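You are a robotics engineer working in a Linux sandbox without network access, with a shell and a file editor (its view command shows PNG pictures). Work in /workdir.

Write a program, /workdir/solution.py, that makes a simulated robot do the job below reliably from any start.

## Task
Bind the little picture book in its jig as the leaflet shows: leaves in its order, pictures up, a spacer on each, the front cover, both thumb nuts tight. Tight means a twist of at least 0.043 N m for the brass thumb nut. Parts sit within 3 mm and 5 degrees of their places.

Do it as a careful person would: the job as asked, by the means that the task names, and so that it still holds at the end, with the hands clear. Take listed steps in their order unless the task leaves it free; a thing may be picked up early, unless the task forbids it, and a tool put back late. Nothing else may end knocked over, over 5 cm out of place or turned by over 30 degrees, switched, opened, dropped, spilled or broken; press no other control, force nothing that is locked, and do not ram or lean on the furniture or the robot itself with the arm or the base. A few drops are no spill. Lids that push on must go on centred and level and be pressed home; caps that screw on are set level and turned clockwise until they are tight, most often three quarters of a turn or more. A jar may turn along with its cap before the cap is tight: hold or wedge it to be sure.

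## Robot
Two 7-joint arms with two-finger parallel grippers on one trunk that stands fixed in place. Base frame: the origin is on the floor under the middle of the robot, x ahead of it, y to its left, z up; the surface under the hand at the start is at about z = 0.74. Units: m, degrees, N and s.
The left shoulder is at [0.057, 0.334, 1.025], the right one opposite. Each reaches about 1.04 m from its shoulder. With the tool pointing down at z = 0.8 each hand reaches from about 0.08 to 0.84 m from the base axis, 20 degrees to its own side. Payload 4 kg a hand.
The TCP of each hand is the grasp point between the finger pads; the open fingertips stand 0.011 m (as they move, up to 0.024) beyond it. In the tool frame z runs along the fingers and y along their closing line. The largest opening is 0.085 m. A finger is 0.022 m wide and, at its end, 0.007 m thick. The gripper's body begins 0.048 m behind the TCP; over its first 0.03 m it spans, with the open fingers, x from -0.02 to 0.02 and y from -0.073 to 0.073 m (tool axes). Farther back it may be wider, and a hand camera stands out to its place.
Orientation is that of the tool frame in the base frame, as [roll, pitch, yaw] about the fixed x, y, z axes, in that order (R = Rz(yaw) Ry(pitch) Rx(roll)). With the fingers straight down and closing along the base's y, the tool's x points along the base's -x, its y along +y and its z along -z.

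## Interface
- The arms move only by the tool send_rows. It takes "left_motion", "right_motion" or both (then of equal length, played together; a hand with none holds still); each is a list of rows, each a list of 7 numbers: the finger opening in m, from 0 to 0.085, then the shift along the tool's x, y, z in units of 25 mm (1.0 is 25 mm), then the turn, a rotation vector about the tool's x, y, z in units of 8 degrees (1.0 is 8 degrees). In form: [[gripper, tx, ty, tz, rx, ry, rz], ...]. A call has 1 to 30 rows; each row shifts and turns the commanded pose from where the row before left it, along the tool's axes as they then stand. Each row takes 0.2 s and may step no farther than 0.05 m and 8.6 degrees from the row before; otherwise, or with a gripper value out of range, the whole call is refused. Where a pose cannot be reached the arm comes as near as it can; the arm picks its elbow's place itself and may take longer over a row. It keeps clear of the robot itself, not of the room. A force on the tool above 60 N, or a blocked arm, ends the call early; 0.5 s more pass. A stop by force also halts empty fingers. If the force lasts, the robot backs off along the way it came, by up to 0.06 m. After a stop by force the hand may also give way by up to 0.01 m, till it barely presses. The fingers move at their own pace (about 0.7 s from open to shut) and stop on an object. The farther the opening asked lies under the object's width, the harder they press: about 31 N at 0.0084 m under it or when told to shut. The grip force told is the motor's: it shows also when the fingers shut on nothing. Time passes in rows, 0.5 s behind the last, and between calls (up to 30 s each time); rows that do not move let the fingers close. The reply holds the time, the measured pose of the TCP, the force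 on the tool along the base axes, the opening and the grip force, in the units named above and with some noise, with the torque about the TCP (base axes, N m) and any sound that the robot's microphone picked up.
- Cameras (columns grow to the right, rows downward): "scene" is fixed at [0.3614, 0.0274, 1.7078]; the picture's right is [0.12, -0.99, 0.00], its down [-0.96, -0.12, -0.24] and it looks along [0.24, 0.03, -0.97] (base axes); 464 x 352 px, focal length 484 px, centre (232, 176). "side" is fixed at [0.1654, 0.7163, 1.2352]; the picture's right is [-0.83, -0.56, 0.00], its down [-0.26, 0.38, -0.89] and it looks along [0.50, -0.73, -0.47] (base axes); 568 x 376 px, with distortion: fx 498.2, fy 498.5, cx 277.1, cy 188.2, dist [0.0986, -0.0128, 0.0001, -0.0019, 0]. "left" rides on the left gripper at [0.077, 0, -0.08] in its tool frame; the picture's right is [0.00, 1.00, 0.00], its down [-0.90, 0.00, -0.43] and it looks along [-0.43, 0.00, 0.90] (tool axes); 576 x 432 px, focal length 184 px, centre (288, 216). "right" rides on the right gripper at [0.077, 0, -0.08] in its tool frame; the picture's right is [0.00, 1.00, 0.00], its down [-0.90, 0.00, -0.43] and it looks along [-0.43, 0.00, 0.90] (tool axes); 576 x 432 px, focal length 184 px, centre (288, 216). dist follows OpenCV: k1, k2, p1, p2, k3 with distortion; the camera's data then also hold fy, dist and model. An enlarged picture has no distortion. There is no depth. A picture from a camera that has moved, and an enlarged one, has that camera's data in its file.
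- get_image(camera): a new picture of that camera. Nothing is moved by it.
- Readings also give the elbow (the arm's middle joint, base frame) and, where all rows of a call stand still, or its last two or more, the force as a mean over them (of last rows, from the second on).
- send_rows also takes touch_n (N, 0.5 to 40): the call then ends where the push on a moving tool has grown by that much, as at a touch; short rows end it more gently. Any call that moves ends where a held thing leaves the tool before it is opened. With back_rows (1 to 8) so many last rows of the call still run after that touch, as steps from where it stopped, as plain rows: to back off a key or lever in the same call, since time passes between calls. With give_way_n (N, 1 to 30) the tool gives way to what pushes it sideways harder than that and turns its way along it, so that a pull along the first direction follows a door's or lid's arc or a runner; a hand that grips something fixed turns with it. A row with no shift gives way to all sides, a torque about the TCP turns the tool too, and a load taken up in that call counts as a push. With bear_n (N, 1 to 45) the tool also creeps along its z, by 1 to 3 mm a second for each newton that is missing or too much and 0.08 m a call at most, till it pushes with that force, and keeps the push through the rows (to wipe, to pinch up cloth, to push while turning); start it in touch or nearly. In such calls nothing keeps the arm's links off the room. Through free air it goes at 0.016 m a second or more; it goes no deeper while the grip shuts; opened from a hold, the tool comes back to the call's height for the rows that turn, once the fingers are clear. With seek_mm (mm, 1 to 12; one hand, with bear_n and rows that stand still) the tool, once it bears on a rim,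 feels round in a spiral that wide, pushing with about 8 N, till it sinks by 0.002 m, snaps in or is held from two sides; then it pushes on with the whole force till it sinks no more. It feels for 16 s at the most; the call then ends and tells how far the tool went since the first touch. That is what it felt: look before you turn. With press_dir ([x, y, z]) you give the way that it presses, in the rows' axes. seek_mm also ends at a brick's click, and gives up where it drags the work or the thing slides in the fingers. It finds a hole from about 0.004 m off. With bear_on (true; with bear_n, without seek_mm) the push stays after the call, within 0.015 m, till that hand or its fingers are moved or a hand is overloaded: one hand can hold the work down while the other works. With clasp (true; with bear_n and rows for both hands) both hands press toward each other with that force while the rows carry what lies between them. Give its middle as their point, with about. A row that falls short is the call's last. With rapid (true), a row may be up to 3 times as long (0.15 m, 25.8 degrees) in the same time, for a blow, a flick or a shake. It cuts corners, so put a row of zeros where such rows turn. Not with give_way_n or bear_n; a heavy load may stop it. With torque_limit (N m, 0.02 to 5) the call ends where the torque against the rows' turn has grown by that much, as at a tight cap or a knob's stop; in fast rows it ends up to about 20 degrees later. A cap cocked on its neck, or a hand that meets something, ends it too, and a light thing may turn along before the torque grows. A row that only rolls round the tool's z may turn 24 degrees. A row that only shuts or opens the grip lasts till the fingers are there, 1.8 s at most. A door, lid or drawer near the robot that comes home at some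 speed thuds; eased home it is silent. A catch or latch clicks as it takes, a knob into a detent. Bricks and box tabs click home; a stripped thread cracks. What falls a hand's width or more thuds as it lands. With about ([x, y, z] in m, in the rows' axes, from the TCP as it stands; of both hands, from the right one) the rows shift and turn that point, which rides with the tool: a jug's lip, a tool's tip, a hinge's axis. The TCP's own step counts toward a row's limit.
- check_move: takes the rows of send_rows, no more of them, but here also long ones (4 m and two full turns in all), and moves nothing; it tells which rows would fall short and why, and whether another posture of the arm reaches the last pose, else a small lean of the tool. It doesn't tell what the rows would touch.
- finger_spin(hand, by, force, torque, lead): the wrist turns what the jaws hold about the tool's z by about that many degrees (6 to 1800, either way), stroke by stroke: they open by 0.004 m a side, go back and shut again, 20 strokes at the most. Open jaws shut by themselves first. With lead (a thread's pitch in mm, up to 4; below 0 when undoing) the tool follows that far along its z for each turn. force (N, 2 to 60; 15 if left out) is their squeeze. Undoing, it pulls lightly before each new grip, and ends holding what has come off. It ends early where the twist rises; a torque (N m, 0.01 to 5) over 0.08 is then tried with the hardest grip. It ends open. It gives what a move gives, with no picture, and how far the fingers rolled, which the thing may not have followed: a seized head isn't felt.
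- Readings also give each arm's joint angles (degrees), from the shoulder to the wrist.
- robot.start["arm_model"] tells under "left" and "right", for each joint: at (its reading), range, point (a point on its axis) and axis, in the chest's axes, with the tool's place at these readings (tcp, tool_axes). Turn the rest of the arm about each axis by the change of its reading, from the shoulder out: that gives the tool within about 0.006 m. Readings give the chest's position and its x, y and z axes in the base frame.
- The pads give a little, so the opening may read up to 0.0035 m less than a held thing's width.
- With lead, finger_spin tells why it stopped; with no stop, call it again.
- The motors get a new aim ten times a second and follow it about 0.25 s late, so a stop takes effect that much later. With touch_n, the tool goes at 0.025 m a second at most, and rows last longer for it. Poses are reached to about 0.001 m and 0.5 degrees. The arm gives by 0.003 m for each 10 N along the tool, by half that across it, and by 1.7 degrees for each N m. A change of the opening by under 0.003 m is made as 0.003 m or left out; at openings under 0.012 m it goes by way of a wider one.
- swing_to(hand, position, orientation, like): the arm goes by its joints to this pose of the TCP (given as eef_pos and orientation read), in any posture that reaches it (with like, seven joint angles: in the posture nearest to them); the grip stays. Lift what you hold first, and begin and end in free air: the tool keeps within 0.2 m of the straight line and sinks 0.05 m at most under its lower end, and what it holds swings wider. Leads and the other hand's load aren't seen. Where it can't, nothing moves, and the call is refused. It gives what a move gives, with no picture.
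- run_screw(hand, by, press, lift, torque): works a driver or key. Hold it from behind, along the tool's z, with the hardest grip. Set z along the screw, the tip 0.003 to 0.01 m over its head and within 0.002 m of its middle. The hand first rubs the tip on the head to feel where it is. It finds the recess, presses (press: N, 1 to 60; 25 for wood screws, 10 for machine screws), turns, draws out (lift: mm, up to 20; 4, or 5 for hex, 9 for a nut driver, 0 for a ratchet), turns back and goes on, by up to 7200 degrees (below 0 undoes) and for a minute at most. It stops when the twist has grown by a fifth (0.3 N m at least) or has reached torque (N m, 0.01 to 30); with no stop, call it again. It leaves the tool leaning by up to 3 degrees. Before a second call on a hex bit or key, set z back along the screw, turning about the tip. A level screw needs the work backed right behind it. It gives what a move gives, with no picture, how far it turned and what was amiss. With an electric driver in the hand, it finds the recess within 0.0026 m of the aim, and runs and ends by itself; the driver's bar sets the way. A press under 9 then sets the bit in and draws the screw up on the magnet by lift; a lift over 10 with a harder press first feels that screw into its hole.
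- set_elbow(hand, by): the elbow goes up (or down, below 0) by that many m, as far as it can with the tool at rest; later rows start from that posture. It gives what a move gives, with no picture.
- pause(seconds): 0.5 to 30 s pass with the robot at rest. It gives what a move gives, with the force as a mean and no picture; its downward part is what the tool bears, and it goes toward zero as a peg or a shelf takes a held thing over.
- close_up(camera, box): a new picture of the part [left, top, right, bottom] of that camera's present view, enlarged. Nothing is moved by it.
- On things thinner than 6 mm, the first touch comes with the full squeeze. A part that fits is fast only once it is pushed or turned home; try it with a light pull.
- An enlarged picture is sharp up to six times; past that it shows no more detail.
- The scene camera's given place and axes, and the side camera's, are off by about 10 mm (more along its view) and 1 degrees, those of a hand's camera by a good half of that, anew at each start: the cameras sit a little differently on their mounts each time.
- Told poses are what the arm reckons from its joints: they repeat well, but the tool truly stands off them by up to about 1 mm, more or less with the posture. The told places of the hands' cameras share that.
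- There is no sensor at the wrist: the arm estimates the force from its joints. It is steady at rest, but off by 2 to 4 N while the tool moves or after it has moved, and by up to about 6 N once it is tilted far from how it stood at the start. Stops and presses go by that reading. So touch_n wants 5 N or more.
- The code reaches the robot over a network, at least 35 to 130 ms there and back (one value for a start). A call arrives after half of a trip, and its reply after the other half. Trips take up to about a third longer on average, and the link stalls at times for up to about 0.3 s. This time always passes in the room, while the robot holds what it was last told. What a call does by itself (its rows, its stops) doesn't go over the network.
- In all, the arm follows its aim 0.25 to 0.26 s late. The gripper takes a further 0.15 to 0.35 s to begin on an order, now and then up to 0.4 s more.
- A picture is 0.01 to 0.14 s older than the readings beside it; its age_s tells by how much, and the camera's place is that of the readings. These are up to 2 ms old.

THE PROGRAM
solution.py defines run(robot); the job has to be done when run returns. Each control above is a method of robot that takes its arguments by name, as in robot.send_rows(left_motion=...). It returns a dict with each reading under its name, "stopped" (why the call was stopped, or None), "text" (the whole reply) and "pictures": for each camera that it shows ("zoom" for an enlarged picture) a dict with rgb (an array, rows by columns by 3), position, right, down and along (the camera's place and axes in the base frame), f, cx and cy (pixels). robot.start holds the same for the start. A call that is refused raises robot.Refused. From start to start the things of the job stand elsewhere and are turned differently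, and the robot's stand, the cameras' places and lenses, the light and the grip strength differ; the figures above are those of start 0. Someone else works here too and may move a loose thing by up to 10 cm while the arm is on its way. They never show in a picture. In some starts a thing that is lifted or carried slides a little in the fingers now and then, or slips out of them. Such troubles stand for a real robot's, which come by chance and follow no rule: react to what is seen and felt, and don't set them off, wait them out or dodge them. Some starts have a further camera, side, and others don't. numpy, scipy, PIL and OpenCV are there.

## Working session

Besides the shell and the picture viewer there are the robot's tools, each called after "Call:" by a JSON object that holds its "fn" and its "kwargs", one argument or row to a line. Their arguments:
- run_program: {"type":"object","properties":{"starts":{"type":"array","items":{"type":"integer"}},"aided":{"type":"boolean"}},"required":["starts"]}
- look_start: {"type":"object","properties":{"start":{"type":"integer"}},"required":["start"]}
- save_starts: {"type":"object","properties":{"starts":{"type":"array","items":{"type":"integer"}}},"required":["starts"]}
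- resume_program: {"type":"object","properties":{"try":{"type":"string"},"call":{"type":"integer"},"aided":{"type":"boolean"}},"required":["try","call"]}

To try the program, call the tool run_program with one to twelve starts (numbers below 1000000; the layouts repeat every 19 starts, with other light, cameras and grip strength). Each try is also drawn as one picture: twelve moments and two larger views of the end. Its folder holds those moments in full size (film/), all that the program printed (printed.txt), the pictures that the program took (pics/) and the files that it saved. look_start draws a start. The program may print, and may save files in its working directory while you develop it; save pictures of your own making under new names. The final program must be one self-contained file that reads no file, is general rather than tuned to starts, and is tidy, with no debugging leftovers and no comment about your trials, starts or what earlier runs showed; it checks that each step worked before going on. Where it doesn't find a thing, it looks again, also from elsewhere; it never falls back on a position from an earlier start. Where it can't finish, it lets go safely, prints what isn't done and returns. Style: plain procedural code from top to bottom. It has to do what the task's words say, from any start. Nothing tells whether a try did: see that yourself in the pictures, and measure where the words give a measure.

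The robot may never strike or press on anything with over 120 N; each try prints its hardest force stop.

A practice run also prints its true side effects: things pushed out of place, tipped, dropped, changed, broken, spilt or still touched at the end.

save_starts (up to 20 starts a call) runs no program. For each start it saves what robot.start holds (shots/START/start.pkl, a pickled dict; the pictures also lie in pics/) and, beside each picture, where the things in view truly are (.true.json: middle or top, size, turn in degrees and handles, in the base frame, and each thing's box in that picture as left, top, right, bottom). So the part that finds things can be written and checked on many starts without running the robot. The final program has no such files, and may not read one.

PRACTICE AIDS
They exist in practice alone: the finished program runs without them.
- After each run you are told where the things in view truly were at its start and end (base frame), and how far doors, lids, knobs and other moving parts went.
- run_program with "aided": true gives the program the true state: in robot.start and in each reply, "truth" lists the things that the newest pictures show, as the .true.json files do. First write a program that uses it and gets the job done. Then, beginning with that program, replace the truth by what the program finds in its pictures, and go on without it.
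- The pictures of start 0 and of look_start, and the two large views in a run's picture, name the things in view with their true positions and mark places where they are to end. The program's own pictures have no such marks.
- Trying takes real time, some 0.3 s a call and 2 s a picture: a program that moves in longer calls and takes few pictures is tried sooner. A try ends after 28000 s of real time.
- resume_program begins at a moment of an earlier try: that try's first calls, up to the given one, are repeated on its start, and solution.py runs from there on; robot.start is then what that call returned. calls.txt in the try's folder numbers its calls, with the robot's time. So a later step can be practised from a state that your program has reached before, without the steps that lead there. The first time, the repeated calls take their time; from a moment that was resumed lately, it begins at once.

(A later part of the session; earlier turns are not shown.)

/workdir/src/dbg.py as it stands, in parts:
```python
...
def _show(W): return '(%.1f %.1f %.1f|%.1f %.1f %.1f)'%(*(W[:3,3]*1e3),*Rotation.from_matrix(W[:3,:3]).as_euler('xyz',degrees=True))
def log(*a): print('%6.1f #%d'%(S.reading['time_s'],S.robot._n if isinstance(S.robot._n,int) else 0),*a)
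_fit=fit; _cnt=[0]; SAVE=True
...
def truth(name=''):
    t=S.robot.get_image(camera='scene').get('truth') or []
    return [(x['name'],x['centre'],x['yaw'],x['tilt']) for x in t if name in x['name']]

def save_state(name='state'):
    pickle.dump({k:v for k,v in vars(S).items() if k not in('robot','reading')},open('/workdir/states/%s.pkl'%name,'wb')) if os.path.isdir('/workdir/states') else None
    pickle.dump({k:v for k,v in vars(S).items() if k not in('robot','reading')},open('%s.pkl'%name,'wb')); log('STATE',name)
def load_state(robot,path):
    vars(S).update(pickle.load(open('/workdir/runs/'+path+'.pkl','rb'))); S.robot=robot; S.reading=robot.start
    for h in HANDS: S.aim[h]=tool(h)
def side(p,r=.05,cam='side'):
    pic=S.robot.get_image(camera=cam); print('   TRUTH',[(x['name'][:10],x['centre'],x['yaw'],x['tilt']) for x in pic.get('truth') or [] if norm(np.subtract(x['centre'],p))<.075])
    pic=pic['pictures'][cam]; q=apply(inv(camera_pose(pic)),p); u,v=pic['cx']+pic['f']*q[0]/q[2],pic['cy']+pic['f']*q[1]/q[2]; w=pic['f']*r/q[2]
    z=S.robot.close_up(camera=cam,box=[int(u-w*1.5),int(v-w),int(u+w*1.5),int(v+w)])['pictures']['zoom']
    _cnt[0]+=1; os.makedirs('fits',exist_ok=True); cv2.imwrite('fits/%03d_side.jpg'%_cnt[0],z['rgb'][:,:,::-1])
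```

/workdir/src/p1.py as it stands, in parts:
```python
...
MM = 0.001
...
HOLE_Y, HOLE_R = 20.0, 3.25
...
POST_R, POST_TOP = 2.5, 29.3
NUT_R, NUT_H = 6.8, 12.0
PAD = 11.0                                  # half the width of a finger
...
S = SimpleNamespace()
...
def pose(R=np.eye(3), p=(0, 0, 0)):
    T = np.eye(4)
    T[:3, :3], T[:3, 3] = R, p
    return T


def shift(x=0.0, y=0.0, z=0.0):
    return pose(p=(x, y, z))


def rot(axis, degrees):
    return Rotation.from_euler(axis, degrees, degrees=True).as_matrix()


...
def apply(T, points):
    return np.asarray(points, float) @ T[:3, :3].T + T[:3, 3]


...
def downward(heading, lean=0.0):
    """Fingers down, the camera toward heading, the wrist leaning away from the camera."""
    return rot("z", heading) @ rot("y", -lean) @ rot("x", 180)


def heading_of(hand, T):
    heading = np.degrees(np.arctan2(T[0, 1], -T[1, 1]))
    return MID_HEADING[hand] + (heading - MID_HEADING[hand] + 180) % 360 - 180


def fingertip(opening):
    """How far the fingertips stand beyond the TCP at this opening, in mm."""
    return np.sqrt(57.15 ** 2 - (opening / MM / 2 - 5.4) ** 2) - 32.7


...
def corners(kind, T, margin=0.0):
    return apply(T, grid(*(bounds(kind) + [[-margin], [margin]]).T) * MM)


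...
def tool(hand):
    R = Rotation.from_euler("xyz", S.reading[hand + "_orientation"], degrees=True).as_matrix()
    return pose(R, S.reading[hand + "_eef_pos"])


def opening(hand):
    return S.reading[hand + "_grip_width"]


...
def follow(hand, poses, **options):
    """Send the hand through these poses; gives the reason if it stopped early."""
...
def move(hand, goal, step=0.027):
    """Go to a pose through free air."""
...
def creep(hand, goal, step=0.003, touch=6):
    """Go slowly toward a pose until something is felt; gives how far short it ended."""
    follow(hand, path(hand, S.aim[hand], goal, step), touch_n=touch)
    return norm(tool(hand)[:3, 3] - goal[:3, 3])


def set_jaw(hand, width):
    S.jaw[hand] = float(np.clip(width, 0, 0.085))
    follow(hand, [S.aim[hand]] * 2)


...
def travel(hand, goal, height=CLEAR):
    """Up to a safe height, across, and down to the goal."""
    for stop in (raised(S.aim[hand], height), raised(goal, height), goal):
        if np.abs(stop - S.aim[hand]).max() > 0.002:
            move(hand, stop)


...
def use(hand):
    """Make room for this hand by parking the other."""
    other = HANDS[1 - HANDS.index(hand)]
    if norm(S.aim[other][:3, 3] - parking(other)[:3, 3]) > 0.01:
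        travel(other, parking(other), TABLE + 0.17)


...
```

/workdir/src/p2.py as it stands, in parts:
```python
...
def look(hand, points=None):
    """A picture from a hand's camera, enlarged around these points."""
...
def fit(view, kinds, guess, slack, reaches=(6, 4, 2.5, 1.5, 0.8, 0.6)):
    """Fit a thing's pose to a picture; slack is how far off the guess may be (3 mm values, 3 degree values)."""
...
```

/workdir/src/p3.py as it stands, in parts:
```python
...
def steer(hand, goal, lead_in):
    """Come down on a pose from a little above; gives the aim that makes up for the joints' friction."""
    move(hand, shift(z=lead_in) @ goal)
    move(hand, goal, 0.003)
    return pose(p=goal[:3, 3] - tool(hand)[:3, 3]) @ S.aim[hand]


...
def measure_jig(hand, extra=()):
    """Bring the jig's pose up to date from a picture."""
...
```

Call:
{"fn": "resume_program", "kwargs": {
  "try": "runs/014_start0",
  "call": 353,
  "aided": true
}}

```text
start 0: the program ran to its end; ended at 580 s after 12 calls; force stops 0; side effects: none; picture: runs/015_start0/film.png
truly, at the start (base frame, m): blue picture leaf middle [0.604, 0.179, 0.756], turned 2.0 degrees; card spacer middle [0.52, 0.11, 0.755], turned -76.0 degrees; pink picture leaf middle [0.637, -0.179, 0.756], turned -3.0 degrees; card spacer middle [0.531, 0.068, 0.755], turned -76.0 degrees; green picture leaf middle [0.598, 0.339, 0.756], turned 2.0 degrees; card spacer middle [0.542, 0.025, 0.755], turned -76.0 degrees; yellow picture leaf middle [0.601, 0.259, 0.756], turned 2.0 degrees; card spacer middle [0.553, -0.018, 0.755], turned -76.0 degrees; front cover middle [0.642, -0.099, 0.756], turned -3.0 degrees; brass thumb nut middle [0.553, -0.082, 0.746], turned 14.0 degrees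; brass thumb nut middle [0.483, -0.136, 0.746], turned 113.0 degrees; long leaf rest middle [0.601, 0.259, 0.747], turned -88.0 degrees; blue pen barrel middle [0.518, -0.373, 0.794], turned -90.0 degrees; red pen barrel middle [0.56, -0.373, 0.794], turned -90.0 degrees; blue tape gun middle [0.479, 0.539, 0.769], turned 10.0 degrees; purple pen barrel middle [0.602, -0.373, 0.794], turned -90.0 degrees
truly, at the end (base frame, m): blue picture leaf middle [0.662, 0.04, 0.764], turned -89.0 degrees; card spacer middle [0.66, 0.087, 0.774], turned -89.0 degrees; pink picture leaf middle [0.661, 0.04, 0.769], turned -89.0 degrees; card spacer middle [0.66, 0.087, 0.778], turned -89.0 degrees; green picture leaf middle [0.661, 0.04, 0.773], turned -89.0 degrees; card spacer middle [0.659, 0.087, 0.769], turned -89.0 degrees; yellow picture leaf middle [0.661, 0.04, 0.777], turned -89.0 degrees; card spacer middle [0.66, 0.086, 0.765], turned -89.0 degrees; front cover middle [0.662, 0.04, 0.782], turned -89.0 degrees; brass thumb nut middle [0.64, 0.087, 0.79], turned 16.0 degrees; brass thumb nut middle [0.483, -0.136, 0.746], turned 113.0 degrees; back cover middle [0.66, 0.04, 0.775], turned -90.0 degrees; binding jig middle [0.66, 0.04, 0.751], turned -90.0 degrees; spacer rest middle [0.537, 0.046, 0.747], turned -76.0 degrees; long leaf rest middle [0.601, 0.259, 0.747], turned -88.0 degrees; binding leaflet middle [0.832, -0.002, 0.873], turned -91.0 degrees
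ingers rolled: 720.0 | strokes: 6 ['stopped', 'text', 'time_s', 'chest position', 'chest axes', 'fingers rolled', 'strokes', 'truth', 'pictures']
 484.2 #2 (0.3 0.8 -1.5|0.0 0.4 -0.8)
[('brass thumb nut', [0.64, 0.087, 0.792], -167.0, 0), ('brass thumb nut', [0.483, -0.136, 0.746], 113.0, 0)]
 484.2 #4 fit001 ['nut'] q 0.73 n 45 (640.6 86.8 785.5|-0.0 -0.0 0.0) d (-0.2 0.2 -2.2|-0.0 -0.0 0.0)
time_s: 542.5 | right_eef_pos: [0.6408, 0.0867, 0.8155] | right_orientation: [-179.3, 0.4, 49.0] | right_ft_force: [-0.1, -1.8, 0.4] | right_mean force: [-0.38, -1.51, 0.75] | right_torque: [0.17, 0.12, 0.08] | right_grip_width: 0.0211 | right_gripper_force: 0.1 | fingers rolled: 720.0 | strokes: 6 ['stopped', 'text', 'time_s', 'chest position', 'chest axes', 'fingers rolled', 'strokes', 'truth', 'pictures']
 542.5 #5 (-0.1 0.2 -1.9|0.0 0.6 -1.0)
[('brass thumb nut', [0.641, 0.087, 0.791], -167.0, 0), ('brass thumb nut', [0.483, -0.136, 0.746], 113.0, 0)]
 542.5 #7 fit002 ['nut'] q 0.71 n 44 (640.5 87.0 783.2|-0.0 -0.0 0.0) d (-0.1 0.1 -2.2|-0.0 -0.0 0.0)
time_s: 568.0 | right_eef_pos: [0.6408, 0.0868, 0.8155] | right_orientation: [-179.0, 0.4, 54.9] | right_ft_force: [0.3, 0.1, 0.4] | right_mean force: [0.12, 0.21, 0.46] | right_torque: [-0.16, 0.12, -0.04] | right_grip_width: 0.0211 | right_gripper_force: 0.1 | fingers rolled: 171.0 | strokes: 4 | stopped: the twist at the wrist rose to the torque asked for ['stopped', 'text', 'time_s', 'chest position', 'chest axes', 'fingers rolled', 'strokes', 'truth', 'pictures']
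 568.0 #8 (-0.3 0.4 -1.9|0.2 0.9 4.9)
[('brass thumb nut', [0.64, 0.087, 0.79], 17.0, 0), ('brass thumb nut', [0.483, -0.136, 0.746], 113.0, 0)]
 568.0 #10 fit003 ['nut'] q 0.69 n 43 (640.4 87.1 784.3|-0.0 -0.0 0.0) d (-0.1 0.1 1.1|-0.0 -0.0 -0.0)
time_s: 579.4 | right_eef_pos: [0.6407, 0.0865, 0.8156] | right_orientation: [-179.0, 0.4, 50.5] | right_ft_force: [0.2, 1.3, 0.3] | right_mean force: [0.13, 1.18, 0.42] | right_torque: [-0.26, 0.04, -0.01] | right_grip_width: 0.0211 | right_gripper_force: 0.1 | fingers rolled: 2.0 | strokes: 2 | stopped: the twist at the wrist rose to the torque asked for ['stopped', 'text', 'time_s', 'chest position', 'chest axes', 'fingers rolled', 'strokes', 'truth', 'pictures']
 579.4 #11 (-0.4 0.1 -1.8|0.2 0.9 0.5)
[('brass thumb nut', [0.64, 0.087, 0.79], 16.0, 0), ('brass thumb nut', [0.483, -0.136, 0.746], 113.0, 0)]
 579.4 #13 fit004 ['nut'] q 0.71 n 44 (640.4 87.0 784.2|-0.0 -0.0 0.0) d (0.0 -0.0 -0.1|0.0 0.0 -0.0)
```

```bash
cd /workdir; cut -c1-620 runs/015_start0/printed.txt
```

```text
time_s: 484.2 | right_eef_pos: [0.6411, 0.0872, 0.8159] | right_orientation: [-179.5, 0.2, 49.2] | right_ft_force: [0.6, -0.2, -0.1] | right_mean force: [0.62, -0.33, -0.21] | right_torque: [-0.02, 0.15, 0.03] | right_grip_width: 0.0215 | right_gripper_force: 0.0 | fingers rolled: 720.0 | strokes: 6 ['stopped', 'text', 'time_s', 'chest position', 'chest axes', 'fingers rolled', 'strokes', 'truth', 'pictures']
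 484.2 #2 (0.3 0.8 -1.5|0.0 0.4 -0.8)
[('brass thumb nut', [0.64, 0.087, 0.792], -167.0, 0), ('brass thumb nut', [0.483, -0.136, 0.746], 113.0, 0)]
 484.2 #4 fit001 ['nut'] q 0.73 n 45 (640.6 86.8 785.5|-0.0 -0.0 0.0) d (-0.2 0.2 -2.2|-0.0 -0.0 0.0)
time_s: 542.5 | right_eef_pos: [0.6408, 0.0867, 0.8155] | right_orientation: [-179.3, 0.4, 49.0] | right_ft_force: [-0.1, -1.8, 0.4] | right_mean force: [-0.38, -1.51, 0.75] | right_torque: [0.17, 0.12, 0.08] | right_grip_width: 0.0211 | right_gripper_force: 0.1 | fingers rolled: 720.0 | strokes: 6 ['stopped', 'text', 'time_s', 'chest position', 'chest axes', 'fingers rolled', 'strokes', 'truth', 'pictures']
 542.5 #5 (-0.1 0.2 -1.9|0.0 0.6 -1.0)
[('brass thumb nut', [0.641, 0.087, 0.791], -167.0, 0), ('brass thumb nut', [0.483, -0.136, 0.746], 113.0, 0)]
 542.5 #7 fit002 ['nut'] q 0.71 n 44 (640.5 87.0 783.2|-0.0 -0.0 0.0) d (-0.1 0.1 -2.2|-0.0 -0.0 0.0)
time_s: 568.0 | right_eef_pos: [0.6408, 0.0868, 0.8155] | right_orientation: [-179.0, 0.4, 54.9] | right_ft_force: [0.3, 0.1, 0.4] | right_mean force: [0.12, 0.21, 0.46] | right_torque: [-0.16, 0.12, -0.04] | right_grip_width: 0.0211 | right_gripper_force: 0.1 | fingers rolled: 171.0 | strokes: 4 | stopped: the twist at the wrist rose to the torque asked for ['stopped', 'text', 'time_s', 'chest position', 'chest axes', 'fingers rolled', 'strokes', 'truth', 'pictures']
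 568.0 #8 (-0.3 0.4 -1.9|0.2 0.9 4.9)
[('brass thumb nut', [0.64, 0.087, 0.79], 17.0, 0), ('brass thumb nut', [0.483, -0.136, 0.746], 113.0, 0)]
 568.0 #10 fit003 ['nut'] q 0.69 n 43 (640.4 87.1 784.3|-0.0 -0.0 0.0) d (-0.1 0.1 1.1|-0.0 -0.0 -0.0)
time_s: 579.4 | right_eef_pos: [0.6407, 0.0865, 0.8156] | right_orientation: [-179.0, 0.4, 50.5] | right_ft_force: [0.2, 1.3, 0.3] | right_mean force: [0.13, 1.18, 0.42] | right_torque: [-0.26, 0.04, -0.01] | right_grip_width: 0.0211 | right_gripper_force: 0.1 | fingers rolled: 2.0 | strokes: 2 | stopped: the twist at the wrist rose to the torque asked for ['stopped', 'text', 'time_s', 'chest position', 'chest axes', 'fingers rolled', 'strokes', 'truth', 'pictures']
 579.4 #11 (-0.4 0.1 -1.8|0.2 0.9 0.5)
[('brass thumb nut', [0.64, 0.087, 0.79], 16.0, 0), ('brass thumb nut', [0.483, -0.136, 0.746], 113.0, 0)]
 579.4 #13 fit004 ['nut'] q 0.71 n 44 (640.4 87.0 784.2|-0.0 -0.0 0.0) d (0.0 -0.0 -0.1|0.0 0.0 -0.0)
```

```bash
cd /workdir; tail -1 runs/015_start0/calls.txt; cat > src/e8.py <<'E'
def brief(r): return ' | '.join(l for l in r['text'].split('\n') if not any(k in l for k in ('left_','chest','elbow','joint','_pos','ft_force')))
def run(robot):
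    load_state(robot,'014_start0/n2')
    hand='right'
    for tq in (.08,.1,.13,.16,.2,.3,.45,.7):
        S.reading=robot.finger_spin(hand=hand,by=90,force=15,torque=tq,lead=.8)
        print(tq,brief(S.reading))
        print(truth('nut')[0],truth('jig'),truth('front'))
E
cat src/p1.py src/p2.py src/p3.py src/dbg.py src/e8.py > solution.py
```

```text
365 579.5 s close_up
```

Call:
{"fn": "resume_program", "kwargs": {
  "try": "runs/015_start0",
  "call": 365,
  "aided": true
}}

```text
start 0: the program ran to its end; ended at 648 s after 32 calls; force stops 0; side effects: mini nut0 is still touched; picture: runs/016_start0/film.png
truly, at the start (base frame, m): blue picture leaf middle [0.604, 0.179, 0.756], turned 2.0 degrees; card spacer middle [0.52, 0.11, 0.755], turned -76.0 degrees; pink picture leaf middle [0.637, -0.179, 0.756], turned -3.0 degrees; card spacer middle [0.531, 0.068, 0.755], turned -76.0 degrees; green picture leaf middle [0.598, 0.339, 0.756], turned 2.0 degrees; card spacer middle [0.542, 0.025, 0.755], turned -76.0 degrees; yellow picture leaf middle [0.601, 0.259, 0.756], turned 2.0 degrees; card spacer middle [0.553, -0.018, 0.755], turned -76.0 degrees; front cover middle [0.642, -0.099, 0.756], turned -3.0 degrees; brass thumb nut middle [0.553, -0.082, 0.746], turned 14.0 degrees; brass thumb nut middle [0.483, -0.136, 0.746], turned 113.0 degrees; long leaf rest middle [0.601, 0.259, 0.747], turned -88.0 degrees; blue pen barrel middle [0.518, -0.373, 0.794], turned -90.0 degrees; red pen barrel middle [0.56, -0.373, 0.794], turned -90.0 degrees; blue tape gun middle [0.479, 0.539, 0.769], turned 10.0 degrees; purple pen barrel middle [0.602, -0.373, 0.794], turned -90.0 degrees
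truly, at the end (base frame, m): blue picture leaf middle [0.662, 0.041, 0.764], turned -89.0 degrees; card spacer middle [0.66, 0.088, 0.774], turned -90.0 degrees; pink picture leaf middle [0.661, 0.041, 0.769], turned -90.0 degrees; card spacer middle [0.661, 0.088, 0.778], turned -90.0 degrees; green picture leaf middle [0.661, 0.041, 0.773], turned -90.0 degrees; card spacer middle [0.66, 0.088, 0.769], turned -90.0 degrees; yellow picture leaf middle [0.661, 0.041, 0.777], turned -90.0 degrees; card spacer middle [0.66, 0.088, 0.765], turned -89.0 degrees; front cover middle [0.661, 0.041, 0.782], turned -90.0 degrees; brass thumb nut middle [0.64, 0.088, 0.79], turned 13.0 degrees; brass thumb nut middle [0.483, -0.136, 0.746], turned 113.0 degrees; back cover middle [0.66, 0.041, 0.775], turned -90.0 degrees; binding jig middle [0.66, 0.04, 0.751], turned -90.0 degrees; spacer rest middle [0.537, 0.046, 0.747], turned -76.0 degrees; long leaf rest middle [0.601, 0.259, 0.747], turned -88.0 degrees; binding leaflet middle [0.832, -0.002, 0.873], turned -91.0 degrees
89.0, 0)]
0.13 time_s: 614.2 | right_orientation: [-179.1, 0.3, 37.7] | right_mean force: [-1.66, -0.79, -0.08] | right_torque: [0.04, -0.16, -0.15] | right_grip_width: 0.0204 | right_gripper_force: 0.1 | fingers rolled: 2.0 | strokes: 2 | stopped: the twist at the wrist rose to the torque asked for
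('brass thumb nut', [0.64, 0.087, 0.79], 16.0, 0) [('binding jig', [0.66, 0.04, 0.751], -90.0, 0)] [('front cover', [0.662, 0.04, 0.782], -89.0, 0)]
0.16 time_s: 626.8 | right_orientation: [-179.3, 0.6, 9.2] | right_mean force: [-0.3, 0.0, -0.54] | right_torque: [-0.1, -0.03, 0.17] | right_grip_width: 0.0211 | right_gripper_force: 0.2 | fingers rolled: 12.0 | strokes: 2 | stopped: the twist at the wrist rose to the torque asked for
('brass thumb nut', [0.64, 0.088, 0.79], 14.0, 0) [('binding jig', [0.66, 0.04, 0.751], -90.0, 0)] [('front cover', [0.662, 0.041, 0.782], -89.0, 0)]
0.2 time_s: 642.0 | right_orientation: [-179.1, 0.7, 3.4] | right_mean force: [0.27, -0.95, 2.28] | right_torque: [0.2, 0.02, -0.06] | right_grip_width: 0.0 | right_gripper_force: 24.1 | fingers rolled: 31.0 | strokes: 1 | stopped: the grip shut on nothing
('brass thumb nut', [0.64, 0.088, 0.79], 13.0, 0) [('binding jig', [0.66, 0.04, 0.751], -90.0, 0)] [('front cover', [0.661, 0.041, 0.782], -90.0, 0)]
0.3 time_s: 642.9 | right_orientation: [-179.1, 0.7, 3.4] | right_torque: [0.21, 0.01, -0.06] | right_grip_width: 0.0 | right_gripper_force: 24.5 | fingers rolled: 0.0 | strokes: 0 | stopped: the grip shut on nothing
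('brass thumb nut', [0.64, 0.088, 0.79], 13.0, 0) [('binding jig', [0.66, 0.04, 0.751], -90.0, 0)] [('front cover', [0.661, 0.041, 0.782], -90.0, 0)]
0.45 time_s: 645.2 | right_orientation: [-179.1, 0.7, 3.4] | right_mean force: [-0.24, -0.99, 0.99] | right_torque: [0.21, 0.04, -0.06] | right_grip_width: 0.0 | right_gripper_force: 24.2 | fingers rolled: 0.0 | strokes: 0 | stopped: the jaws are shut, and hold nothing
('brass thumb nut', [0.64, 0.088, 0.79], 13.0, 0) [('binding jig', [0.66, 0.04, 0.751], -90.0, 0)] [('front cover', [0.661, 0.041, 0.782], -90.0, 0)]
0.7 time_s: 647.5 | right_orientation: [-179.1, 0.7, 3.4] | right_mean force: [-0.21, -0.99, 0.97] | right_torque: [0.21, 0.04, -0.07] | right_grip_width: 0.0 | right_gripper_force: 24.9 | fingers rolled: 0.0 | strokes: 0 | stopped: the jaws are shut, and hold nothing
('brass thumb nut', [0.64, 0.088, 0.79], 13.0, 0) [('binding jig', [0.66, 0.04, 0.751], -90.0, 0)] [('front cover', [0.661, 0.041, 0.782], -90.0, 0)]
```

```bash
cd /workdir; cut -c1-520 runs/016_start0/printed.txt
```

```text
0.08 time_s: 590.8 | right_orientation: [-179.0, 0.4, 45.1] | right_mean force: [-0.64, 0.34, 0.24] | right_torque: [-0.08, 0.09, 0.04] | right_grip_width: 0.0211 | right_gripper_force: 0.2 | fingers rolled: 2.0 | strokes: 2 | stopped: the twist at the wrist rose to the torque asked for
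('brass thumb nut', [0.64, 0.087, 0.79], 14.0, 0) [('binding jig', [0.66, 0.04, 0.751], -90.0, 0)] [('front cover', [0.662, 0.04, 0.782], -89.0, 0)]
0.1 time_s: 602.5 | right_orientation: [-179.1, 0.4, 42.2] | right_mean force: [-0.07, -0.39, 2.21] | right_torque: [-0.02, -0.04, 0.0] | right_grip_width: 0.0211 | right_gripper_force: 0.0 | fingers rolled: 2.0 | strokes: 2 | stopped: the twist at the wrist rose to the torque asked for
('brass thumb nut', [0.64, 0.087, 0.79], 14.0, 0) [('binding jig', [0.66, 0.04, 0.751], -90.0, 0)] [('front cover', [0.662, 0.04, 0.782], -89.0, 0)]
0.13 time_s: 614.2 | right_orientation: [-179.1, 0.3, 37.7] | right_mean force: [-1.66, -0.79, -0.08] | right_torque: [0.04, -0.16, -0.15] | right_grip_width: 0.0204 | right_gripper_force: 0.1 | fingers rolled: 2.0 | strokes: 2 | stopped: the twist at the wrist rose to the torque asked for
('brass thumb nut', [0.64, 0.087, 0.79], 16.0, 0) [('binding jig', [0.66, 0.04, 0.751], -90.0, 0)] [('front cover', [0.662, 0.04, 0.782], -89.0, 0)]
0.16 time_s: 626.8 | right_orientation: [-179.3, 0.6, 9.2] | right_mean force: [-0.3, 0.0, -0.54] | right_torque: [-0.1, -0.03, 0.17] | right_grip_width: 0.0211 | right_gripper_force: 0.2 | fingers rolled: 12.0 | strokes: 2 | stopped: the twist at the wrist rose to the torque asked for
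('brass thumb nut', [0.64, 0.088, 0.79], 14.0, 0) [('binding jig', [0.66, 0.04, 0.751], -90.0, 0)] [('front cover', [0.662, 0.041, 0.782], -89.0, 0)]
0.2 time_s: 642.0 | right_orientation: [-179.1, 0.7, 3.4] | right_mean force: [0.27, -0.95, 2.28] | right_torque: [0.2, 0.02, -0.06] | right_grip_width: 0.0 | right_gripper_force: 24.1 | fingers rolled: 31.0 | strokes: 1 | stopped: the grip shut on nothing
('brass thumb nut', [0.64, 0.088, 0.79], 13.0, 0) [('binding jig', [0.66, 0.04, 0.751], -90.0, 0)] [('front cover', [0.661, 0.041, 0.782], -90.0, 0)]
0.3 time_s: 642.9 | right_orientation: [-179.1, 0.7, 3.4] | right_torque: [0.21, 0.01, -0.06] | right_grip_width: 0.0 | right_gripper_force: 24.5 | fingers rolled: 0.0 | strokes: 0 | stopped: the grip shut on nothing
('brass thumb nut', [0.64, 0.088, 0.79], 13.0, 0) [('binding jig', [0.66, 0.04, 0.751], -90.0, 0)] [('front cover', [0.661, 0.041, 0.782], -90.0, 0)]
0.45 time_s: 645.2 | right_orientation: [-179.1, 0.7, 3.4] | right_mean force: [-0.24, -0.99, 0.99] | right_torque: [0.21, 0.04, -0.06] | right_grip_width: 0.0 | right_gripper_force: 24.2 | fingers rolled: 0.0 | strokes: 0 | stopped: the jaws are shut, and hold nothing
('brass thumb nut', [0.64, 0.088, 0.79], 13.0, 0) [('binding jig', [0.66, 0.04, 0.751], -90.0, 0)] [('front cover', [0.661, 0.041, 0.782], -90.0, 0)]
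0.7 time_s: 647.5 | right_orientation: [-179.1, 0.7, 3.4] | right_mean force: [-0.21, -0.99, 0.97] | right_torque: [0.21, 0.04, -0.07] | right_grip_width: 0.0 | right_gripper_force: 24.9 | fingers rolled: 0.0 | strokes: 0 | stopped: the jaws are shut, and hold nothing
('brass thumb nut', [0.64, 0.088, 0.79], 13.0, 0) [('binding jig', [0.66, 0.04, 0.751], -90.0, 0)] [('front cover', [0.661, 0.041, 0.782], -90.0, 0)]
```

```bash
cd /workdir; python3 - <<'E'
s=open('src/dbg.py').read()
s=s.replace("def log(*a): print('%6.1f #%d'%(S.reading['time_s'],S.robot._n if isinstance(S.robot._n,int) else 0),*a)",
"_lf=open('log.txt','w',buffering=1)\ndef log(*a): print('%6.1f #%d'%(S.reading['time_s'],S.robot._n if isinstance(S.robot._n,int) else 0),*a,file=_lf)")
s=s.replace("print('   TRUTH',","log('   TRUTH',")
open('src/dbg.py','w').write(s)
E
cat > src/e7.py <<'E'
def nut_grip(heading, lean):
    corner = np.array([-(PAD - 0.2 * lean), 0, 2.5])
    tcp = corner - downward(0, lean) @ (-PAD, 0, fingertip(2 * NUT_R * MM))
    return pose(rot("z", heading)) @ pose(downward(0, lean), tcp * MM)
def run(robot):
    load_state(robot,'012_start0/s9')
    hand='right'; lean=20; H=30
    use(hand)
    T=shift(.553,-.082,.74)
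    S.jaw[hand]=.03
    g=nut_grip(H+48,lean)
    travel(hand, shift(z=.03)@T@g)
    r=fit(look(hand,corners('nut',T,14)),['nut'],T,(10,10,.5,.1,.1,.1)); T=r.pose
    aim = steer(hand, shift(z=0.012) @ T @ g, 0.008)
    creep(hand, shift(z=-0.012) @ aim)
    set_jaw(hand,.010)
    r=fit(look(hand,corners('nut',T,14)),['nut'],T,(10,10,.5,.1,.1,.1))
    S.held[hand]=('nut',inv(tool(hand))@r.pose)
    move(hand, shift(z=0.02) @ S.aim[hand], 0.008)
    def P(): return pose(p=apply(S.jig,np.array((0,-HOLE_Y,POST_TOP))*MM))
    travel(hand,shift(z=.014)@P()@inv(S.held[hand][1]))
    T=tool(hand)@S.held[hand][1]
    v=look(hand,np.vstack([corners('nut',T,14),corners('nut',P(),14)]))
    r=fit(v,['nut'],T,(3,3,.5,3,3,.1)); S.held[hand]=('nut',inv(tool(hand))@r.pose)
    measure_jig(hand)
    r=fit(v,['posts'],S.jig,(3,3,.3,.1,.1,.1),(2.5,1.5,.8,.6)); S.jig=r.pose
    aim=steer(hand,shift(z=.002)@P()@inv(S.held[hand][1]),.006)
    creep(hand,shift(z=-.009)@aim,step=.001)
    N=pose(p=(tool(hand)@S.held[hand][1])[:3,3]); log('nut at',_show(inv(P())@N))
    save_state('n2')
    for k in range(30):
        if k==0: way=[N@pose(rot('z',-d))@inv(N)@S.aim[hand] for d in range(4,97,4)]
        else: way=[N@nut_grip(H+48-d,lean) for d in range(4,97,4)]
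        stop=follow(hand,way,torque_limit=.08)
        set_jaw(hand,.024)
        log('STROKE',k,stop,truth('nut')[0],truth('jig'))
        h=heading_of(hand,tool(hand))
        follow(hand,[N@nut_grip(a,lean) for a in np.linspace(h,H+48,13)[1:]])
        r=fit(look(hand,corners('nut',N,14)),['nut'],N@shift(z=-.0002),(3,3,.3,.1,.1,.1),(2.5,1.5,.8,.6)); N=pose(p=r.pose[:3,3])
        move(hand,N@nut_grip(H+48,lean))
        set_jaw(hand,.010)
E
cat src/p1.py src/p2.py src/p3.py src/dbg.py src/e7.py > solution.py
```

```text
(no output)
```

Call:
{"fn": "resume_program", "kwargs": {
  "try": "runs/012_start0",
  "call": 291,
  "aided": true
}}

```text
start 0: the program ran to its end; ended at 615 s after 258 calls; force stops 0; side effects: mini nut0 is still touched; picture: runs/017_start0/film.png
truly, at the start (base frame, m): blue picture leaf middle [0.604, 0.179, 0.756], turned 2.0 degrees; card spacer middle [0.52, 0.11, 0.755], turned -76.0 degrees; pink picture leaf middle [0.637, -0.179, 0.756], turned -3.0 degrees; card spacer middle [0.531, 0.068, 0.755], turned -76.0 degrees; green picture leaf middle [0.598, 0.339, 0.756], turned 2.0 degrees; card spacer middle [0.542, 0.025, 0.755], turned -76.0 degrees; yellow picture leaf middle [0.601, 0.259, 0.756], turned 2.0 degrees; card spacer middle [0.553, -0.018, 0.755], turned -76.0 degrees; front cover middle [0.642, -0.099, 0.756], turned -3.0 degrees; brass thumb nut middle [0.553, -0.082, 0.746], turned 14.0 degrees; brass thumb nut middle [0.483, -0.136, 0.746], turned 113.0 degrees; long leaf rest middle [0.601, 0.259, 0.747], turned -88.0 degrees; blue pen barrel middle [0.518, -0.373, 0.794], turned -90.0 degrees; red pen barrel middle [0.56, -0.373, 0.794], turned -90.0 degrees; blue tape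 gun middle [0.479, 0.539, 0.769], turned 10.0 degrees; purple pen barrel middle [0.602, -0.373, 0.794], turned -90.0 degrees
truly, at the end (base frame, m): blue picture leaf middle [0.661, 0.041, 0.764], turned -90.0 degrees; card spacer middle [0.66, 0.088, 0.774], turned -90.0 degrees; pink picture leaf middle [0.661, 0.041, 0.769], turned -90.0 degrees; card spacer middle [0.661, 0.088, 0.779], turned -90.0 degrees; green picture leaf middle [0.661, 0.04, 0.773], turned -90.0 degrees; card spacer middle [0.66, 0.088, 0.77], turned -90.0 degrees; yellow picture leaf middle [0.661, 0.041, 0.778], turned -90.0 degrees; card spacer middle [0.66, 0.087, 0.765], turned -91.0 degrees; front cover middle [0.662, 0.041, 0.782], turned -90.0 degrees; brass thumb nut middle [0.681, 0.088, 0.793], turned -57.0 degrees; brass thumb nut middle [0.483, -0.136, 0.746], turned 113.0 degrees; back cover middle [0.66, 0.041, 0.775], turned -90.0 degrees; binding jig middle [0.66, 0.04, 0.751], turned -90.0 degrees; spacer rest middle [0.537, 0.046, 0.747], turned -76.0 degrees; binding leaflet middle [0.832, -0.002, 0.873], turned -91.0 degrees; long leaf rest middle [0.601, 0.259, 0.747], turned -88.0 degrees
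```

```bash
cd /workdir; cut -c1-260 runs/017_start0/log.txt | sed -n 8,40p; grep STROKE runs/017_start0/log.txt | cut -c1-240
```

```text
 330.0 #9   mv r 5 (551.4 -88.3 769.5|180.0 -20.0 78.0) err [-0.59 -0.82  0.59] F [-1.5, -0.8, 2.1] Tz -0.08 w 0.0303 0.0 q [ -3  51 -31  97  13  27  51] {'touch_n': 6} 
 331.6 #10   mv r 2 (551.4 -88.3 769.8|180.0 -20.0 78.0) err [-0.53 -0.74  0.83] F [-1.5, -0.7, 2.2] Tz -0.07 w 0.0137 19.1 q [ -3  51 -31  97  13  27  51]  
 331.6 #11 fit002 ['nut'] q 0.80 n 20 (552.4 -82.4 740.1|0.0 -0.0 0.0) d (-0.3 0.5 0.0|0.0 -0.0 -0.0)
 333.6 #12   mv r 3 (551.7 -86.9 788.6|180.0 -20.0 78.0) err [-0.17  0.73 -0.45] F [-1.7, -0.2, -0.4] Tz -0.16 w 0.0137 18.7 q [ -3  50 -32  96  12  29  51]  
 334.6 #13   mv r 2 (551.5 -87.9 828.0|180.0 -20.1 78.0) err [-0.36 -0.34  0.02] F [-0.8, -0.8, -0.1] Tz 0.0 w 0.0137 19.7 q [ -4  46 -34  95  11  34  51]  
 336.9 #14   mv r 8 (678.8 82.0 833.9|180.0 -20.0 78.0) err [-0.28  0.68 -0.21] F [-0.6, -1.0, 0.5] Tz -0.09 w 0.0137 19.4 q [ 18  65 -28  45  12  60  45]  
 336.9 #15 fit003 ['nut'] q 0.84 n 21 (680.2 87.8 804.2|1.2 -0.2 -0.0) d (0.4 -0.1 0.0|1.2 -0.2 -0.0)
 336.9 #16 fit004 ['jig'] q 1.00 n 86 (660.5 87.1 761.5|0.0 -0.0 90.1) d (-0.1 -0.3 0.4|0.0 -0.0 0.0)
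 336.9 #16 fit005 ['posts'] q 0.00 n 8 (660.5 87.1 761.5|0.0 0.0 90.1) d (0.0 0.0 0.0|0.0 0.0 0.0)
 337.9 #17   mv r 1 (679.1 82.3 828.8|179.7 -19.1 78.1) err [-0.02  0.38  0.26] F [-1.0, -0.6, 0.7] Tz 0.04 w 0.0137 18.9 q [ 19  66 -28  44  12  60  45]  
 339.2 #18   mv r 3 (679.3 82.2 822.5|179.7 -19.1 78.1) err [ 0.18  0.28 -0.04] F [-0.4, -1.2, 1.0] Tz 0.09 w 0.0137 18.9 q [ 19  66 -28  44  12  60  45]  
 341.7 #19   mv r 9 (679.6 82.1 818.8|179.6 -19.1 78.2) err [0.64 0.44 5.23] F [-1.2, -0.9, 2.0] Tz 0.08 w 0.0137 18.9 q [ 19  66 -28  45  12  59  45] {'touch_n': 6} stopped in row 9 (right hand): the force on the tool changed by as much as was asked; the comm
 341.7 #19 nut at (0.7 0.3 -1.7|0.0 0.0 0.0)
 341.7 #19 STATE n2
 345.5 #20   mv r 24 (675.4 84.9 819.1|179.5 -18.6 18.6) err [-0.59 -4.6   0.3 ] F [1.8, -0.4, -0.4] Tz 0.07 w 0.0137 19.6 q [ 36  59   0  55   9  49 -22] {'torque_limit': 0.08} stopped in row 17 (right hand): the torque grew by the amount asked; the commanded
 347.1 #21   mv r 2 (675.2 84.9 819.1|179.5 -18.6 18.6) err [-0.2  0.   0. ] F [1.4, -0.7, 0.2] Tz 0.05 w 0.0241 0.0 q [ 36  59   0  55   9  49 -22]  
 347.1 #23 STROKE 0 stopped in row 17 (right hand): the torque grew by the amount asked; the commanded pose is now the measured one ('brass thumb nut', [0.68, 0.087, 0.795], -50.0, 0) [('binding jig', [0.66, 0.04, 0.751], -90.0, 0)]
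 350.2 #24   mv r 12 (679.8 82.6 818.1|179.8 -20.0 78.3) err [-0.29  0.08 -0.17] F [-0.7, -0.5, -0.4] Tz -0.03 w 0.0241 0.1 q [ 18  66 -28  45  12  58  45]  
 350.2 #25 fit006 ['nut'] q 0.82 n 51 (680.0 87.0 788.9|0.0 -0.0 -0.0) d (-1.1 -0.4 0.0|0.0 -0.0 -0.0)
 351.1 #26   mv r 1 (678.9 82.4 818.1|179.8 -20.0 78.1) err [-0.09  0.32  0.01] F [-0.7, -0.6, -0.5] Tz -0.05 w 0.0241 0.1 q [ 18  66 -28  46  12  58  45]  
 352.4 #27   mv r 2 (678.4 82.4 818.2|-179.7 -19.8 77.9) err [-0.58  0.29  0.11] F [-0.8, -0.1, 0.1] Tz -0.19 w 0.0141 18.5 q [ 18  66 -28  45  12  59  45]  
 353.6 #28   mv r 24 (678.1 82.2 817.4|-179.8 -20.2 71.6) err [ 2.84 -6.34 -0.69] F [-1.8, 0.7, 0.1] Tz -0.14 w 0.0141 18.4 q [ 19  64 -26  49  12  54  38] {'torque_limit': 0.08} stopped in row 3 (right hand): the torque grew by the amount asked; the commanded
 354.9 #29   mv r 2 (678.0 82.2 817.5|-179.8 -20.2 71.6) err [-0.1  0.   0.1] F [-2.2, 0.2, 0.2] Tz -0.14 w 0.0241 0.0 q [ 19  64 -26  49  12  54  38]  
 354.9 #31 STROKE 1 stopped in row 3 (right hand): the torque grew by the amount asked; the commanded pose is now the measured one ('brass thumb nut', [0.679, 0.087, 0.795], -56.0, 0) [('binding jig', [0.66, 0.04, 0.751], -90.0, 0)]
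 358.1 #32   mv r 12 (678.3 82.1 818.3|179.9 -19.8 78.1) err [-0.69  0.02  0.21] F [1.0, -1.0, 0.5] Tz -0.04 w 0.0241 0.0 q [ 18  66 -28  46  12  58  45]  
 358.1 #33 fit007 ['nut'] q 0.85 n 53 (679.8 87.1 788.7|0.0 -0.0 0.0) d (-0.2 0.1 0.0|0.0 -0.0 0.0)
 358.9 #34   mv r 1 (678.3 82.0 818.3|179.9 -19.8 78.1) err [-0.5  -0.19  0.38] F [0.9, -1.0, 0.4] Tz -0.04 w 0.0241 0.1 q [ 18  66 -28  46  12  58  45]  
 360.3 #35   mv r 2 (678.5 82.0 818.3|179.9 -19.8 78.0) err [-0.25 -0.17  0.34] F [0.5, -1.0, 0.9] Tz -0.06 w 0.0137 19.1 q [ 18  66 -28  46  12  58  45]  
 362.7 #36   mv r 24 (676.1 83.5 818.2|179.9 -20.2 46.7) err [ 1.03 -5.15  0.28] F [0.0, -1.8, -1.3] Tz 0.08 w 0.0137 19.3 q [ 26  59 -14  58  10  44   9] {'torque_limit': 0.08} stopped in row 9 (right hand): the torque grew by the amount asked; the commanded 
 364.0 #37   mv r 2 (676.2 83.5 818.2|179.9 -20.2 46.7) err [0.1 0.  0. ] F [-0.3, -1.9, -1.4] Tz 0.07 w 0.0241 0.2 q [ 26  59 -14  58  10  44   9]  
 364.0 #39 STROKE 2 stopped in row 9 (right hand): the torque grew by the amount asked; the commanded pose is now the measured one ('brass thumb nut', [0.679, 0.088, 0.795], -88.0, 0) [('binding jig', [0.66, 0.04, 0.751], -90.0, 0)]
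 367.1 #40   mv r 12 (678.5 81.7 817.4|-179.9 -19.9 77.8) err [-0.3  -0.49 -0.52] F [-1.8, 0.0, -0.7] Tz -0.09 w 0.0241 0.1 q [ 18  66 -28  46  12  58  45]  
 367.1 #41 fit008 ['nut'] q 0.77 n 48 (679.9 87.6 788.5|0.0 -0.0 0.0) d (0.1 0.5 0.0|0.0 -0.0 0.0)
 347.1 #23 STROKE 0 stopped in row 17 (right hand): the torque grew by the amount asked; the commanded pose is now the measured one ('brass thumb nut', [0.68, 0.087, 0.795], -50.0, 0) [('binding jig', [0.66, 0.04, 0.751], -90.0, 0)]
 354.9 #31 STROKE 1 stopped in row 3 (right hand): the torque grew by the amount asked; the commanded pose is now the measured one ('brass thumb nut', [0.679, 0.087, 0.795], -56.0, 0) [('binding jig', [0.66, 0.04, 0.751], -90.0, 0)]
 364.0 #39 STROKE 2 stopped in row 9 (right hand): the torque grew by the amount asked; the commanded pose is now the measured one ('brass thumb nut', [0.679, 0.088, 0.795], -88.0, 0) [('binding jig', [0.66, 0.04, 0.751], -90.0, 0)]
 373.2 #47 STROKE 3 stopped in row 7 (right hand): the torque grew by the amount asked; the commanded pose is now the measured one ('brass thumb nut', [0.679, 0.087, 0.795], -111.0, 0) [('binding jig', [0.66, 0.04, 0.751], -90.0, 0)]
 381.7 #55 STROKE 4 stopped in row 6 (right hand): the torque grew by the amount asked; the commanded pose is now the measured one ('brass thumb nut', [0.679, 0.087, 0.795], -126.0, 0) [('binding jig', [0.66, 0.04, 0.751], -90.0, 0)]
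 389.9 #63 STROKE 5 stopped in row 5 (right hand): the torque grew by the amount asked; the commanded pose is now the measured one ('brass thumb nut', [0.679, 0.087, 0.795], -137.0, 0) [('binding jig', [0.66, 0.04, 0.751], -90.0, 0)]
 398.7 #71 STROKE 6 stopped in row 5 (right hand): the torque grew by the amount asked; the commanded pose is now the measured one ('brass thumb nut', [0.681, 0.087, 0.795], -151.0, 0) [('binding jig', [0.66, 0.04, 0.751], -90.0, 0)]
 406.8 #79 STROKE 7 stopped in row 5 (right hand): the torque grew by the amount asked; the commanded pose is now the measured one ('brass thumb nut', [0.681, 0.087, 0.795], -162.0, 0) [('binding jig', [0.66, 0.04, 0.751], -90.0, 0)]
 414.8 #87 STROKE 8 stopped in row 3 (right hand): the torque grew by the amount asked; the commanded pose is now the measured one ('brass thumb nut', [0.681, 0.087, 0.795], -169.0, 0) [('binding jig', [0.66, 0.04, 0.751], -90.0, 0)]
 422.9 #95 STROKE 9 stopped in row 4 (right hand): the torque grew by the amount asked; the commanded pose is now the measured one ('brass thumb nut', [0.681, 0.087, 0.795], -180.0, 0) [('binding jig', [0.66, 0.04, 0.751], -90.0, 0)]
 432.7 #103 STROKE 10 stopped in row 9 (right hand): the torque grew by the amount asked; the commanded pose is now the measured one ('brass thumb nut', [0.681, 0.087, 0.795], 151.0, 0) [('binding jig', [0.66, 0.04, 0.751], -90.0, 0)]
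 445.5 #111 STROKE 11 None ('brass thumb nut', [0.679, 0.088, 0.794], 54.0, 0) [('binding jig', [0.66, 0.04, 0.751], -90.0, 0)]
 454.4 #119 STROKE 12 stopped in row 9 (right hand): the torque grew by the amount asked; the commanded pose is now the measured one ('brass thumb nut', [0.679, 0.088, 0.794], 27.0, 0) [('binding jig', [0.66, 0.04, 0.751], -90.0, 0)]
 462.3 #127 STROKE 13 stopped in row 3 (right hand): the torque grew by the amount asked; the commanded pose is now the measured one ('brass thumb nut', [0.68, 0.087, 0.794], 23.0, 0) [('binding jig', [0.66, 0.04, 0.751], -90.0, 0)]
 470.8 #135 STROKE 14 stopped in row 7 (right hand): the torque grew by the amount asked; the commanded pose is now the measured one ('brass thumb nut', [0.68, 0.087, 0.794], 4.0, 0) [('binding jig', [0.66, 0.04, 0.751], -90.0, 0)]
 478.8 #143 STROKE 15 stopped in row 3 (right hand): the torque grew by the amount asked; the commanded pose is now the measured one ('brass thumb nut', [0.679, 0.087, 0.794], 0.0, 0) [('binding jig', [0.66, 0.04, 0.751], -90.0, 0)]
 489.1 #151 STROKE 16 stopped in row 17 (right hand): the torque grew by the amount asked; the commanded pose is now the measured one ('brass thumb nut', [0.679, 0.088, 0.794], -56.0, 0) [('binding jig', [0.66, 0.04, 0.751], -90.0, 0)]
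 497.1 #159 STROKE 17 stopped in row 4 (right hand): the torque grew by the amount asked; the commanded pose is now the measured one ('brass thumb nut', [0.68, 0.088, 0.794], -66.0, 0) [('binding jig', [0.66, 0.04, 0.751], -90.0, 0)]
 506.1 #167 STROKE 18 stopped in row 5 (right hand): the torque grew by the amount asked; the commanded pose is now the measured one ('brass thumb nut', [0.68, 0.088, 0.794], -81.0, 0) [('binding jig', [0.66, 0.04, 0.751], -90.0, 0)]
 513.9 #175 STROKE 19 stopped in row 3 (right hand): the torque grew by the amount asked; the commanded pose is now the measured one ('brass thumb nut', [0.68, 0.088, 0.794], -85.0, 0) [('binding jig', [0.66, 0.04, 0.751], -90.0, 0)]
 522.0 #183 STROKE 20 stopped in row 4 (right hand): the torque grew by the amount asked; the commanded pose is now the measured one ('brass thumb nut', [0.68, 0.088, 0.794], -94.0, 0) [('binding jig', [0.66, 0.04, 0.751], -90.0, 0)]
 530.1 #191 STROKE 21 stopped in row 3 (right hand): the torque grew by the amount asked; the commanded pose is now the measured one ('brass thumb nut', [0.68, 0.088, 0.794], -101.0, 0) [('binding jig', [0.66, 0.04, 0.751], -90.0, 0)]
 538.8 #199 STROKE 22 stopped in row 3 (right hand): the torque grew by the amount asked; the commanded pose is now the measured one ('brass thumb nut', [0.68, 0.088, 0.794], -109.0, 0) [('binding jig', [0.66, 0.04, 0.751], -90.0, 0)]
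 551.0 #207 STROKE 23 None ('brass thumb nut', [0.681, 0.088, 0.794], 160.0, 0) [('binding jig', [0.66, 0.04, 0.751], -90.0, 0)]
 559.3 #215 STROKE 24 stopped in row 4 (right hand): the torque grew by the amount asked; the commanded pose is now the measured one ('brass thumb nut', [0.681, 0.088, 0.794], 150.0, 0) [('binding jig', [0.66, 0.04, 0.751], -90.0, 0)]
 571.8 #223 STROKE 25 None ('brass thumb nut', [0.679, 0.088, 0.794], 54.0, 0) [('binding jig', [0.66, 0.04, 0.751], -90.0, 0)]
 580.1 #231 STROKE 26 stopped in row 3 (right hand): the torque grew by the amount asked; the commanded pose is now the measured one ('brass thumb nut', [0.679, 0.088, 0.794], 44.0, 0) [('binding jig', [0.66, 0.04, 0.751], -90.0, 0)]
 589.3 #239 STROKE 27 stopped in row 5 (right hand): the torque grew by the amount asked; the commanded pose is now the measured one ('brass thumb nut', [0.68, 0.088, 0.794], 26.0, 0) [('binding jig', [0.66, 0.04, 0.751], -90.0, 0)]
 597.7 #247 STROKE 28 stopped in row 5 (right hand): the torque grew by the amount asked; the commanded pose is now the measured one ('brass thumb nut', [0.68, 0.088, 0.793], 14.0, 0) [('binding jig', [0.66, 0.04, 0.751], -90.0, 0)]
 609.4 #255 STROKE 29 stopped in row 19 (right hand): the torque grew by the amount asked; the commanded pose is now the measured one ('brass thumb nut', [0.68, 0.088, 0.793], -57.0, 0) [('binding jig', [0.66, 0.04, 0.751], -90.0, 0)]
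```

```bash
cd /workdir; tail -1 runs/017_start0/calls.txt; cat > src/e7.py <<'E'
def nut_grip(heading, lean, inset=0.2):
    corner = np.array([-(PAD - inset * lean), 0, 2.5])
    tcp = corner - downward(0, lean) @ (-PAD, 0, fingertip(2 * NUT_R * MM))
    return pose(rot("z", heading)) @ pose(downward(0, lean), tcp * MM)
def brief(r): return ' | '.join(l for l in r['text'].split('\n') if not any(k in l for k in ('left_','chest','elbow','joint','_pos','ft_force','time_s')))
def run(robot):
    load_state(robot,'017_start0/n2')
    hand='right'; lean=20; H=30
    N=shift(.680,.0875,.787)
    set_jaw(hand,.024)
    for k in range(22):
        move(hand,N@nut_grip(H+48,lean))
        r=fit(look(hand,corners('nut',N,14)),['nut'],N@shift(z=-.0002 if N[2,3]>.7838 else 0),(3,3,.3,.1,.1,.1),(2.5,1.5,.8,.6)); N=pose(p=r.pose[:3,3])
        if k%4==0:
            move(hand,N@nut_grip(H+48,lean,0.1))
            S.reading=robot.finger_spin(hand=hand,by=12,force=15,torque=.08); S.aim[hand]=tool(hand)
            log('PROBE',brief(S.reading),truth('nut')[0])
            set_jaw(hand,.024)
        move(hand,N@nut_grip(H+48,lean))
        set_jaw(hand,.010)
        stop=follow(hand,[N@nut_grip(H+48-d,lean) for d in range(6,97,6)])
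        w=opening(hand); F=S.reading[hand+'_ft_force']
        set_jaw(hand,.024)
        t=truth()
        log('STROKE',k,stop,w,F,_show(N),[x[1:3] for x in t if 'nut' in x[0] or 'jig' in x[0] or 'front' in x[0]])
        follow(hand,[N@nut_grip(a,lean) for a in np.linspace(H-48,H+48,13)[1:]])
E
cat src/p1.py src/p2.py src/p3.py src/dbg.py src/e7.py > solution.py
```

```text
549 614.9 s send_rows
```

Call:
{"fn": "resume_program", "kwargs": {
  "try": "runs/017_start0",
  "call": 549,
  "aided": true
}}

```text
start 0: the program ran to its end; ended at 925 s after 201 calls; force stops 0; side effects: none; picture: runs/018_start0/film.png
truly, at the start (base frame, m): blue picture leaf middle [0.604, 0.179, 0.756], turned 2.0 degrees; card spacer middle [0.52, 0.11, 0.755], turned -76.0 degrees; pink picture leaf middle [0.637, -0.179, 0.756], turned -3.0 degrees; card spacer middle [0.531, 0.068, 0.755], turned -76.0 degrees; green picture leaf middle [0.598, 0.339, 0.756], turned 2.0 degrees; card spacer middle [0.542, 0.025, 0.755], turned -76.0 degrees; yellow picture leaf middle [0.601, 0.259, 0.756], turned 2.0 degrees; card spacer middle [0.553, -0.018, 0.755], turned -76.0 degrees; front cover middle [0.642, -0.099, 0.756], turned -3.0 degrees; brass thumb nut middle [0.553, -0.082, 0.746], turned 14.0 degrees; brass thumb nut middle [0.483, -0.136, 0.746], turned 113.0 degrees; long leaf rest middle [0.601, 0.259, 0.747], turned -88.0 degrees; blue pen barrel middle [0.518, -0.373, 0.794], turned -90.0 degrees; red pen barrel middle [0.56, -0.373, 0.794], turned -90.0 degrees; blue tape gun middle [0.479, 0.539, 0.769], turned 10.0 degrees; purple pen barrel middle [0.602, -0.373, 0.794], turned -90.0 degrees
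truly, at the end (base frame, m): blue picture leaf middle [0.66, 0.04, 0.764], turned -90.0 degrees; card spacer middle [0.659, 0.087, 0.774], turned -90.0 degrees; pink picture leaf middle [0.66, 0.04, 0.769], turned -90.0 degrees; card spacer middle [0.66, 0.087, 0.778], turned -90.0 degrees; green picture leaf middle [0.66, 0.039, 0.773], turned -90.0 degrees; card spacer middle [0.659, 0.087, 0.769], turned -90.0 degrees; yellow picture leaf middle [0.66, 0.04, 0.777], turned -90.0 degrees; card spacer middle [0.659, 0.087, 0.765], turned -91.0 degrees; front cover middle [0.66, 0.04, 0.782], turned -90.0 degrees; brass thumb nut middle [0.68, 0.087, 0.79], turned 14.0 degrees; brass thumb nut middle [0.483, -0.136, 0.746], turned 113.0 degrees; back cover middle [0.659, 0.04, 0.775], turned -90.0 degrees; binding jig middle [0.66, 0.04, 0.751], turned -90.0 degrees; spacer rest middle [0.537, 0.046, 0.747], turned -76.0 degrees; binding leaflet middle [0.832, -0.002, 0.873], turned -91.0 degrees; long leaf rest middle [0.601, 0.259, 0.747], turned -88.0 degrees
```

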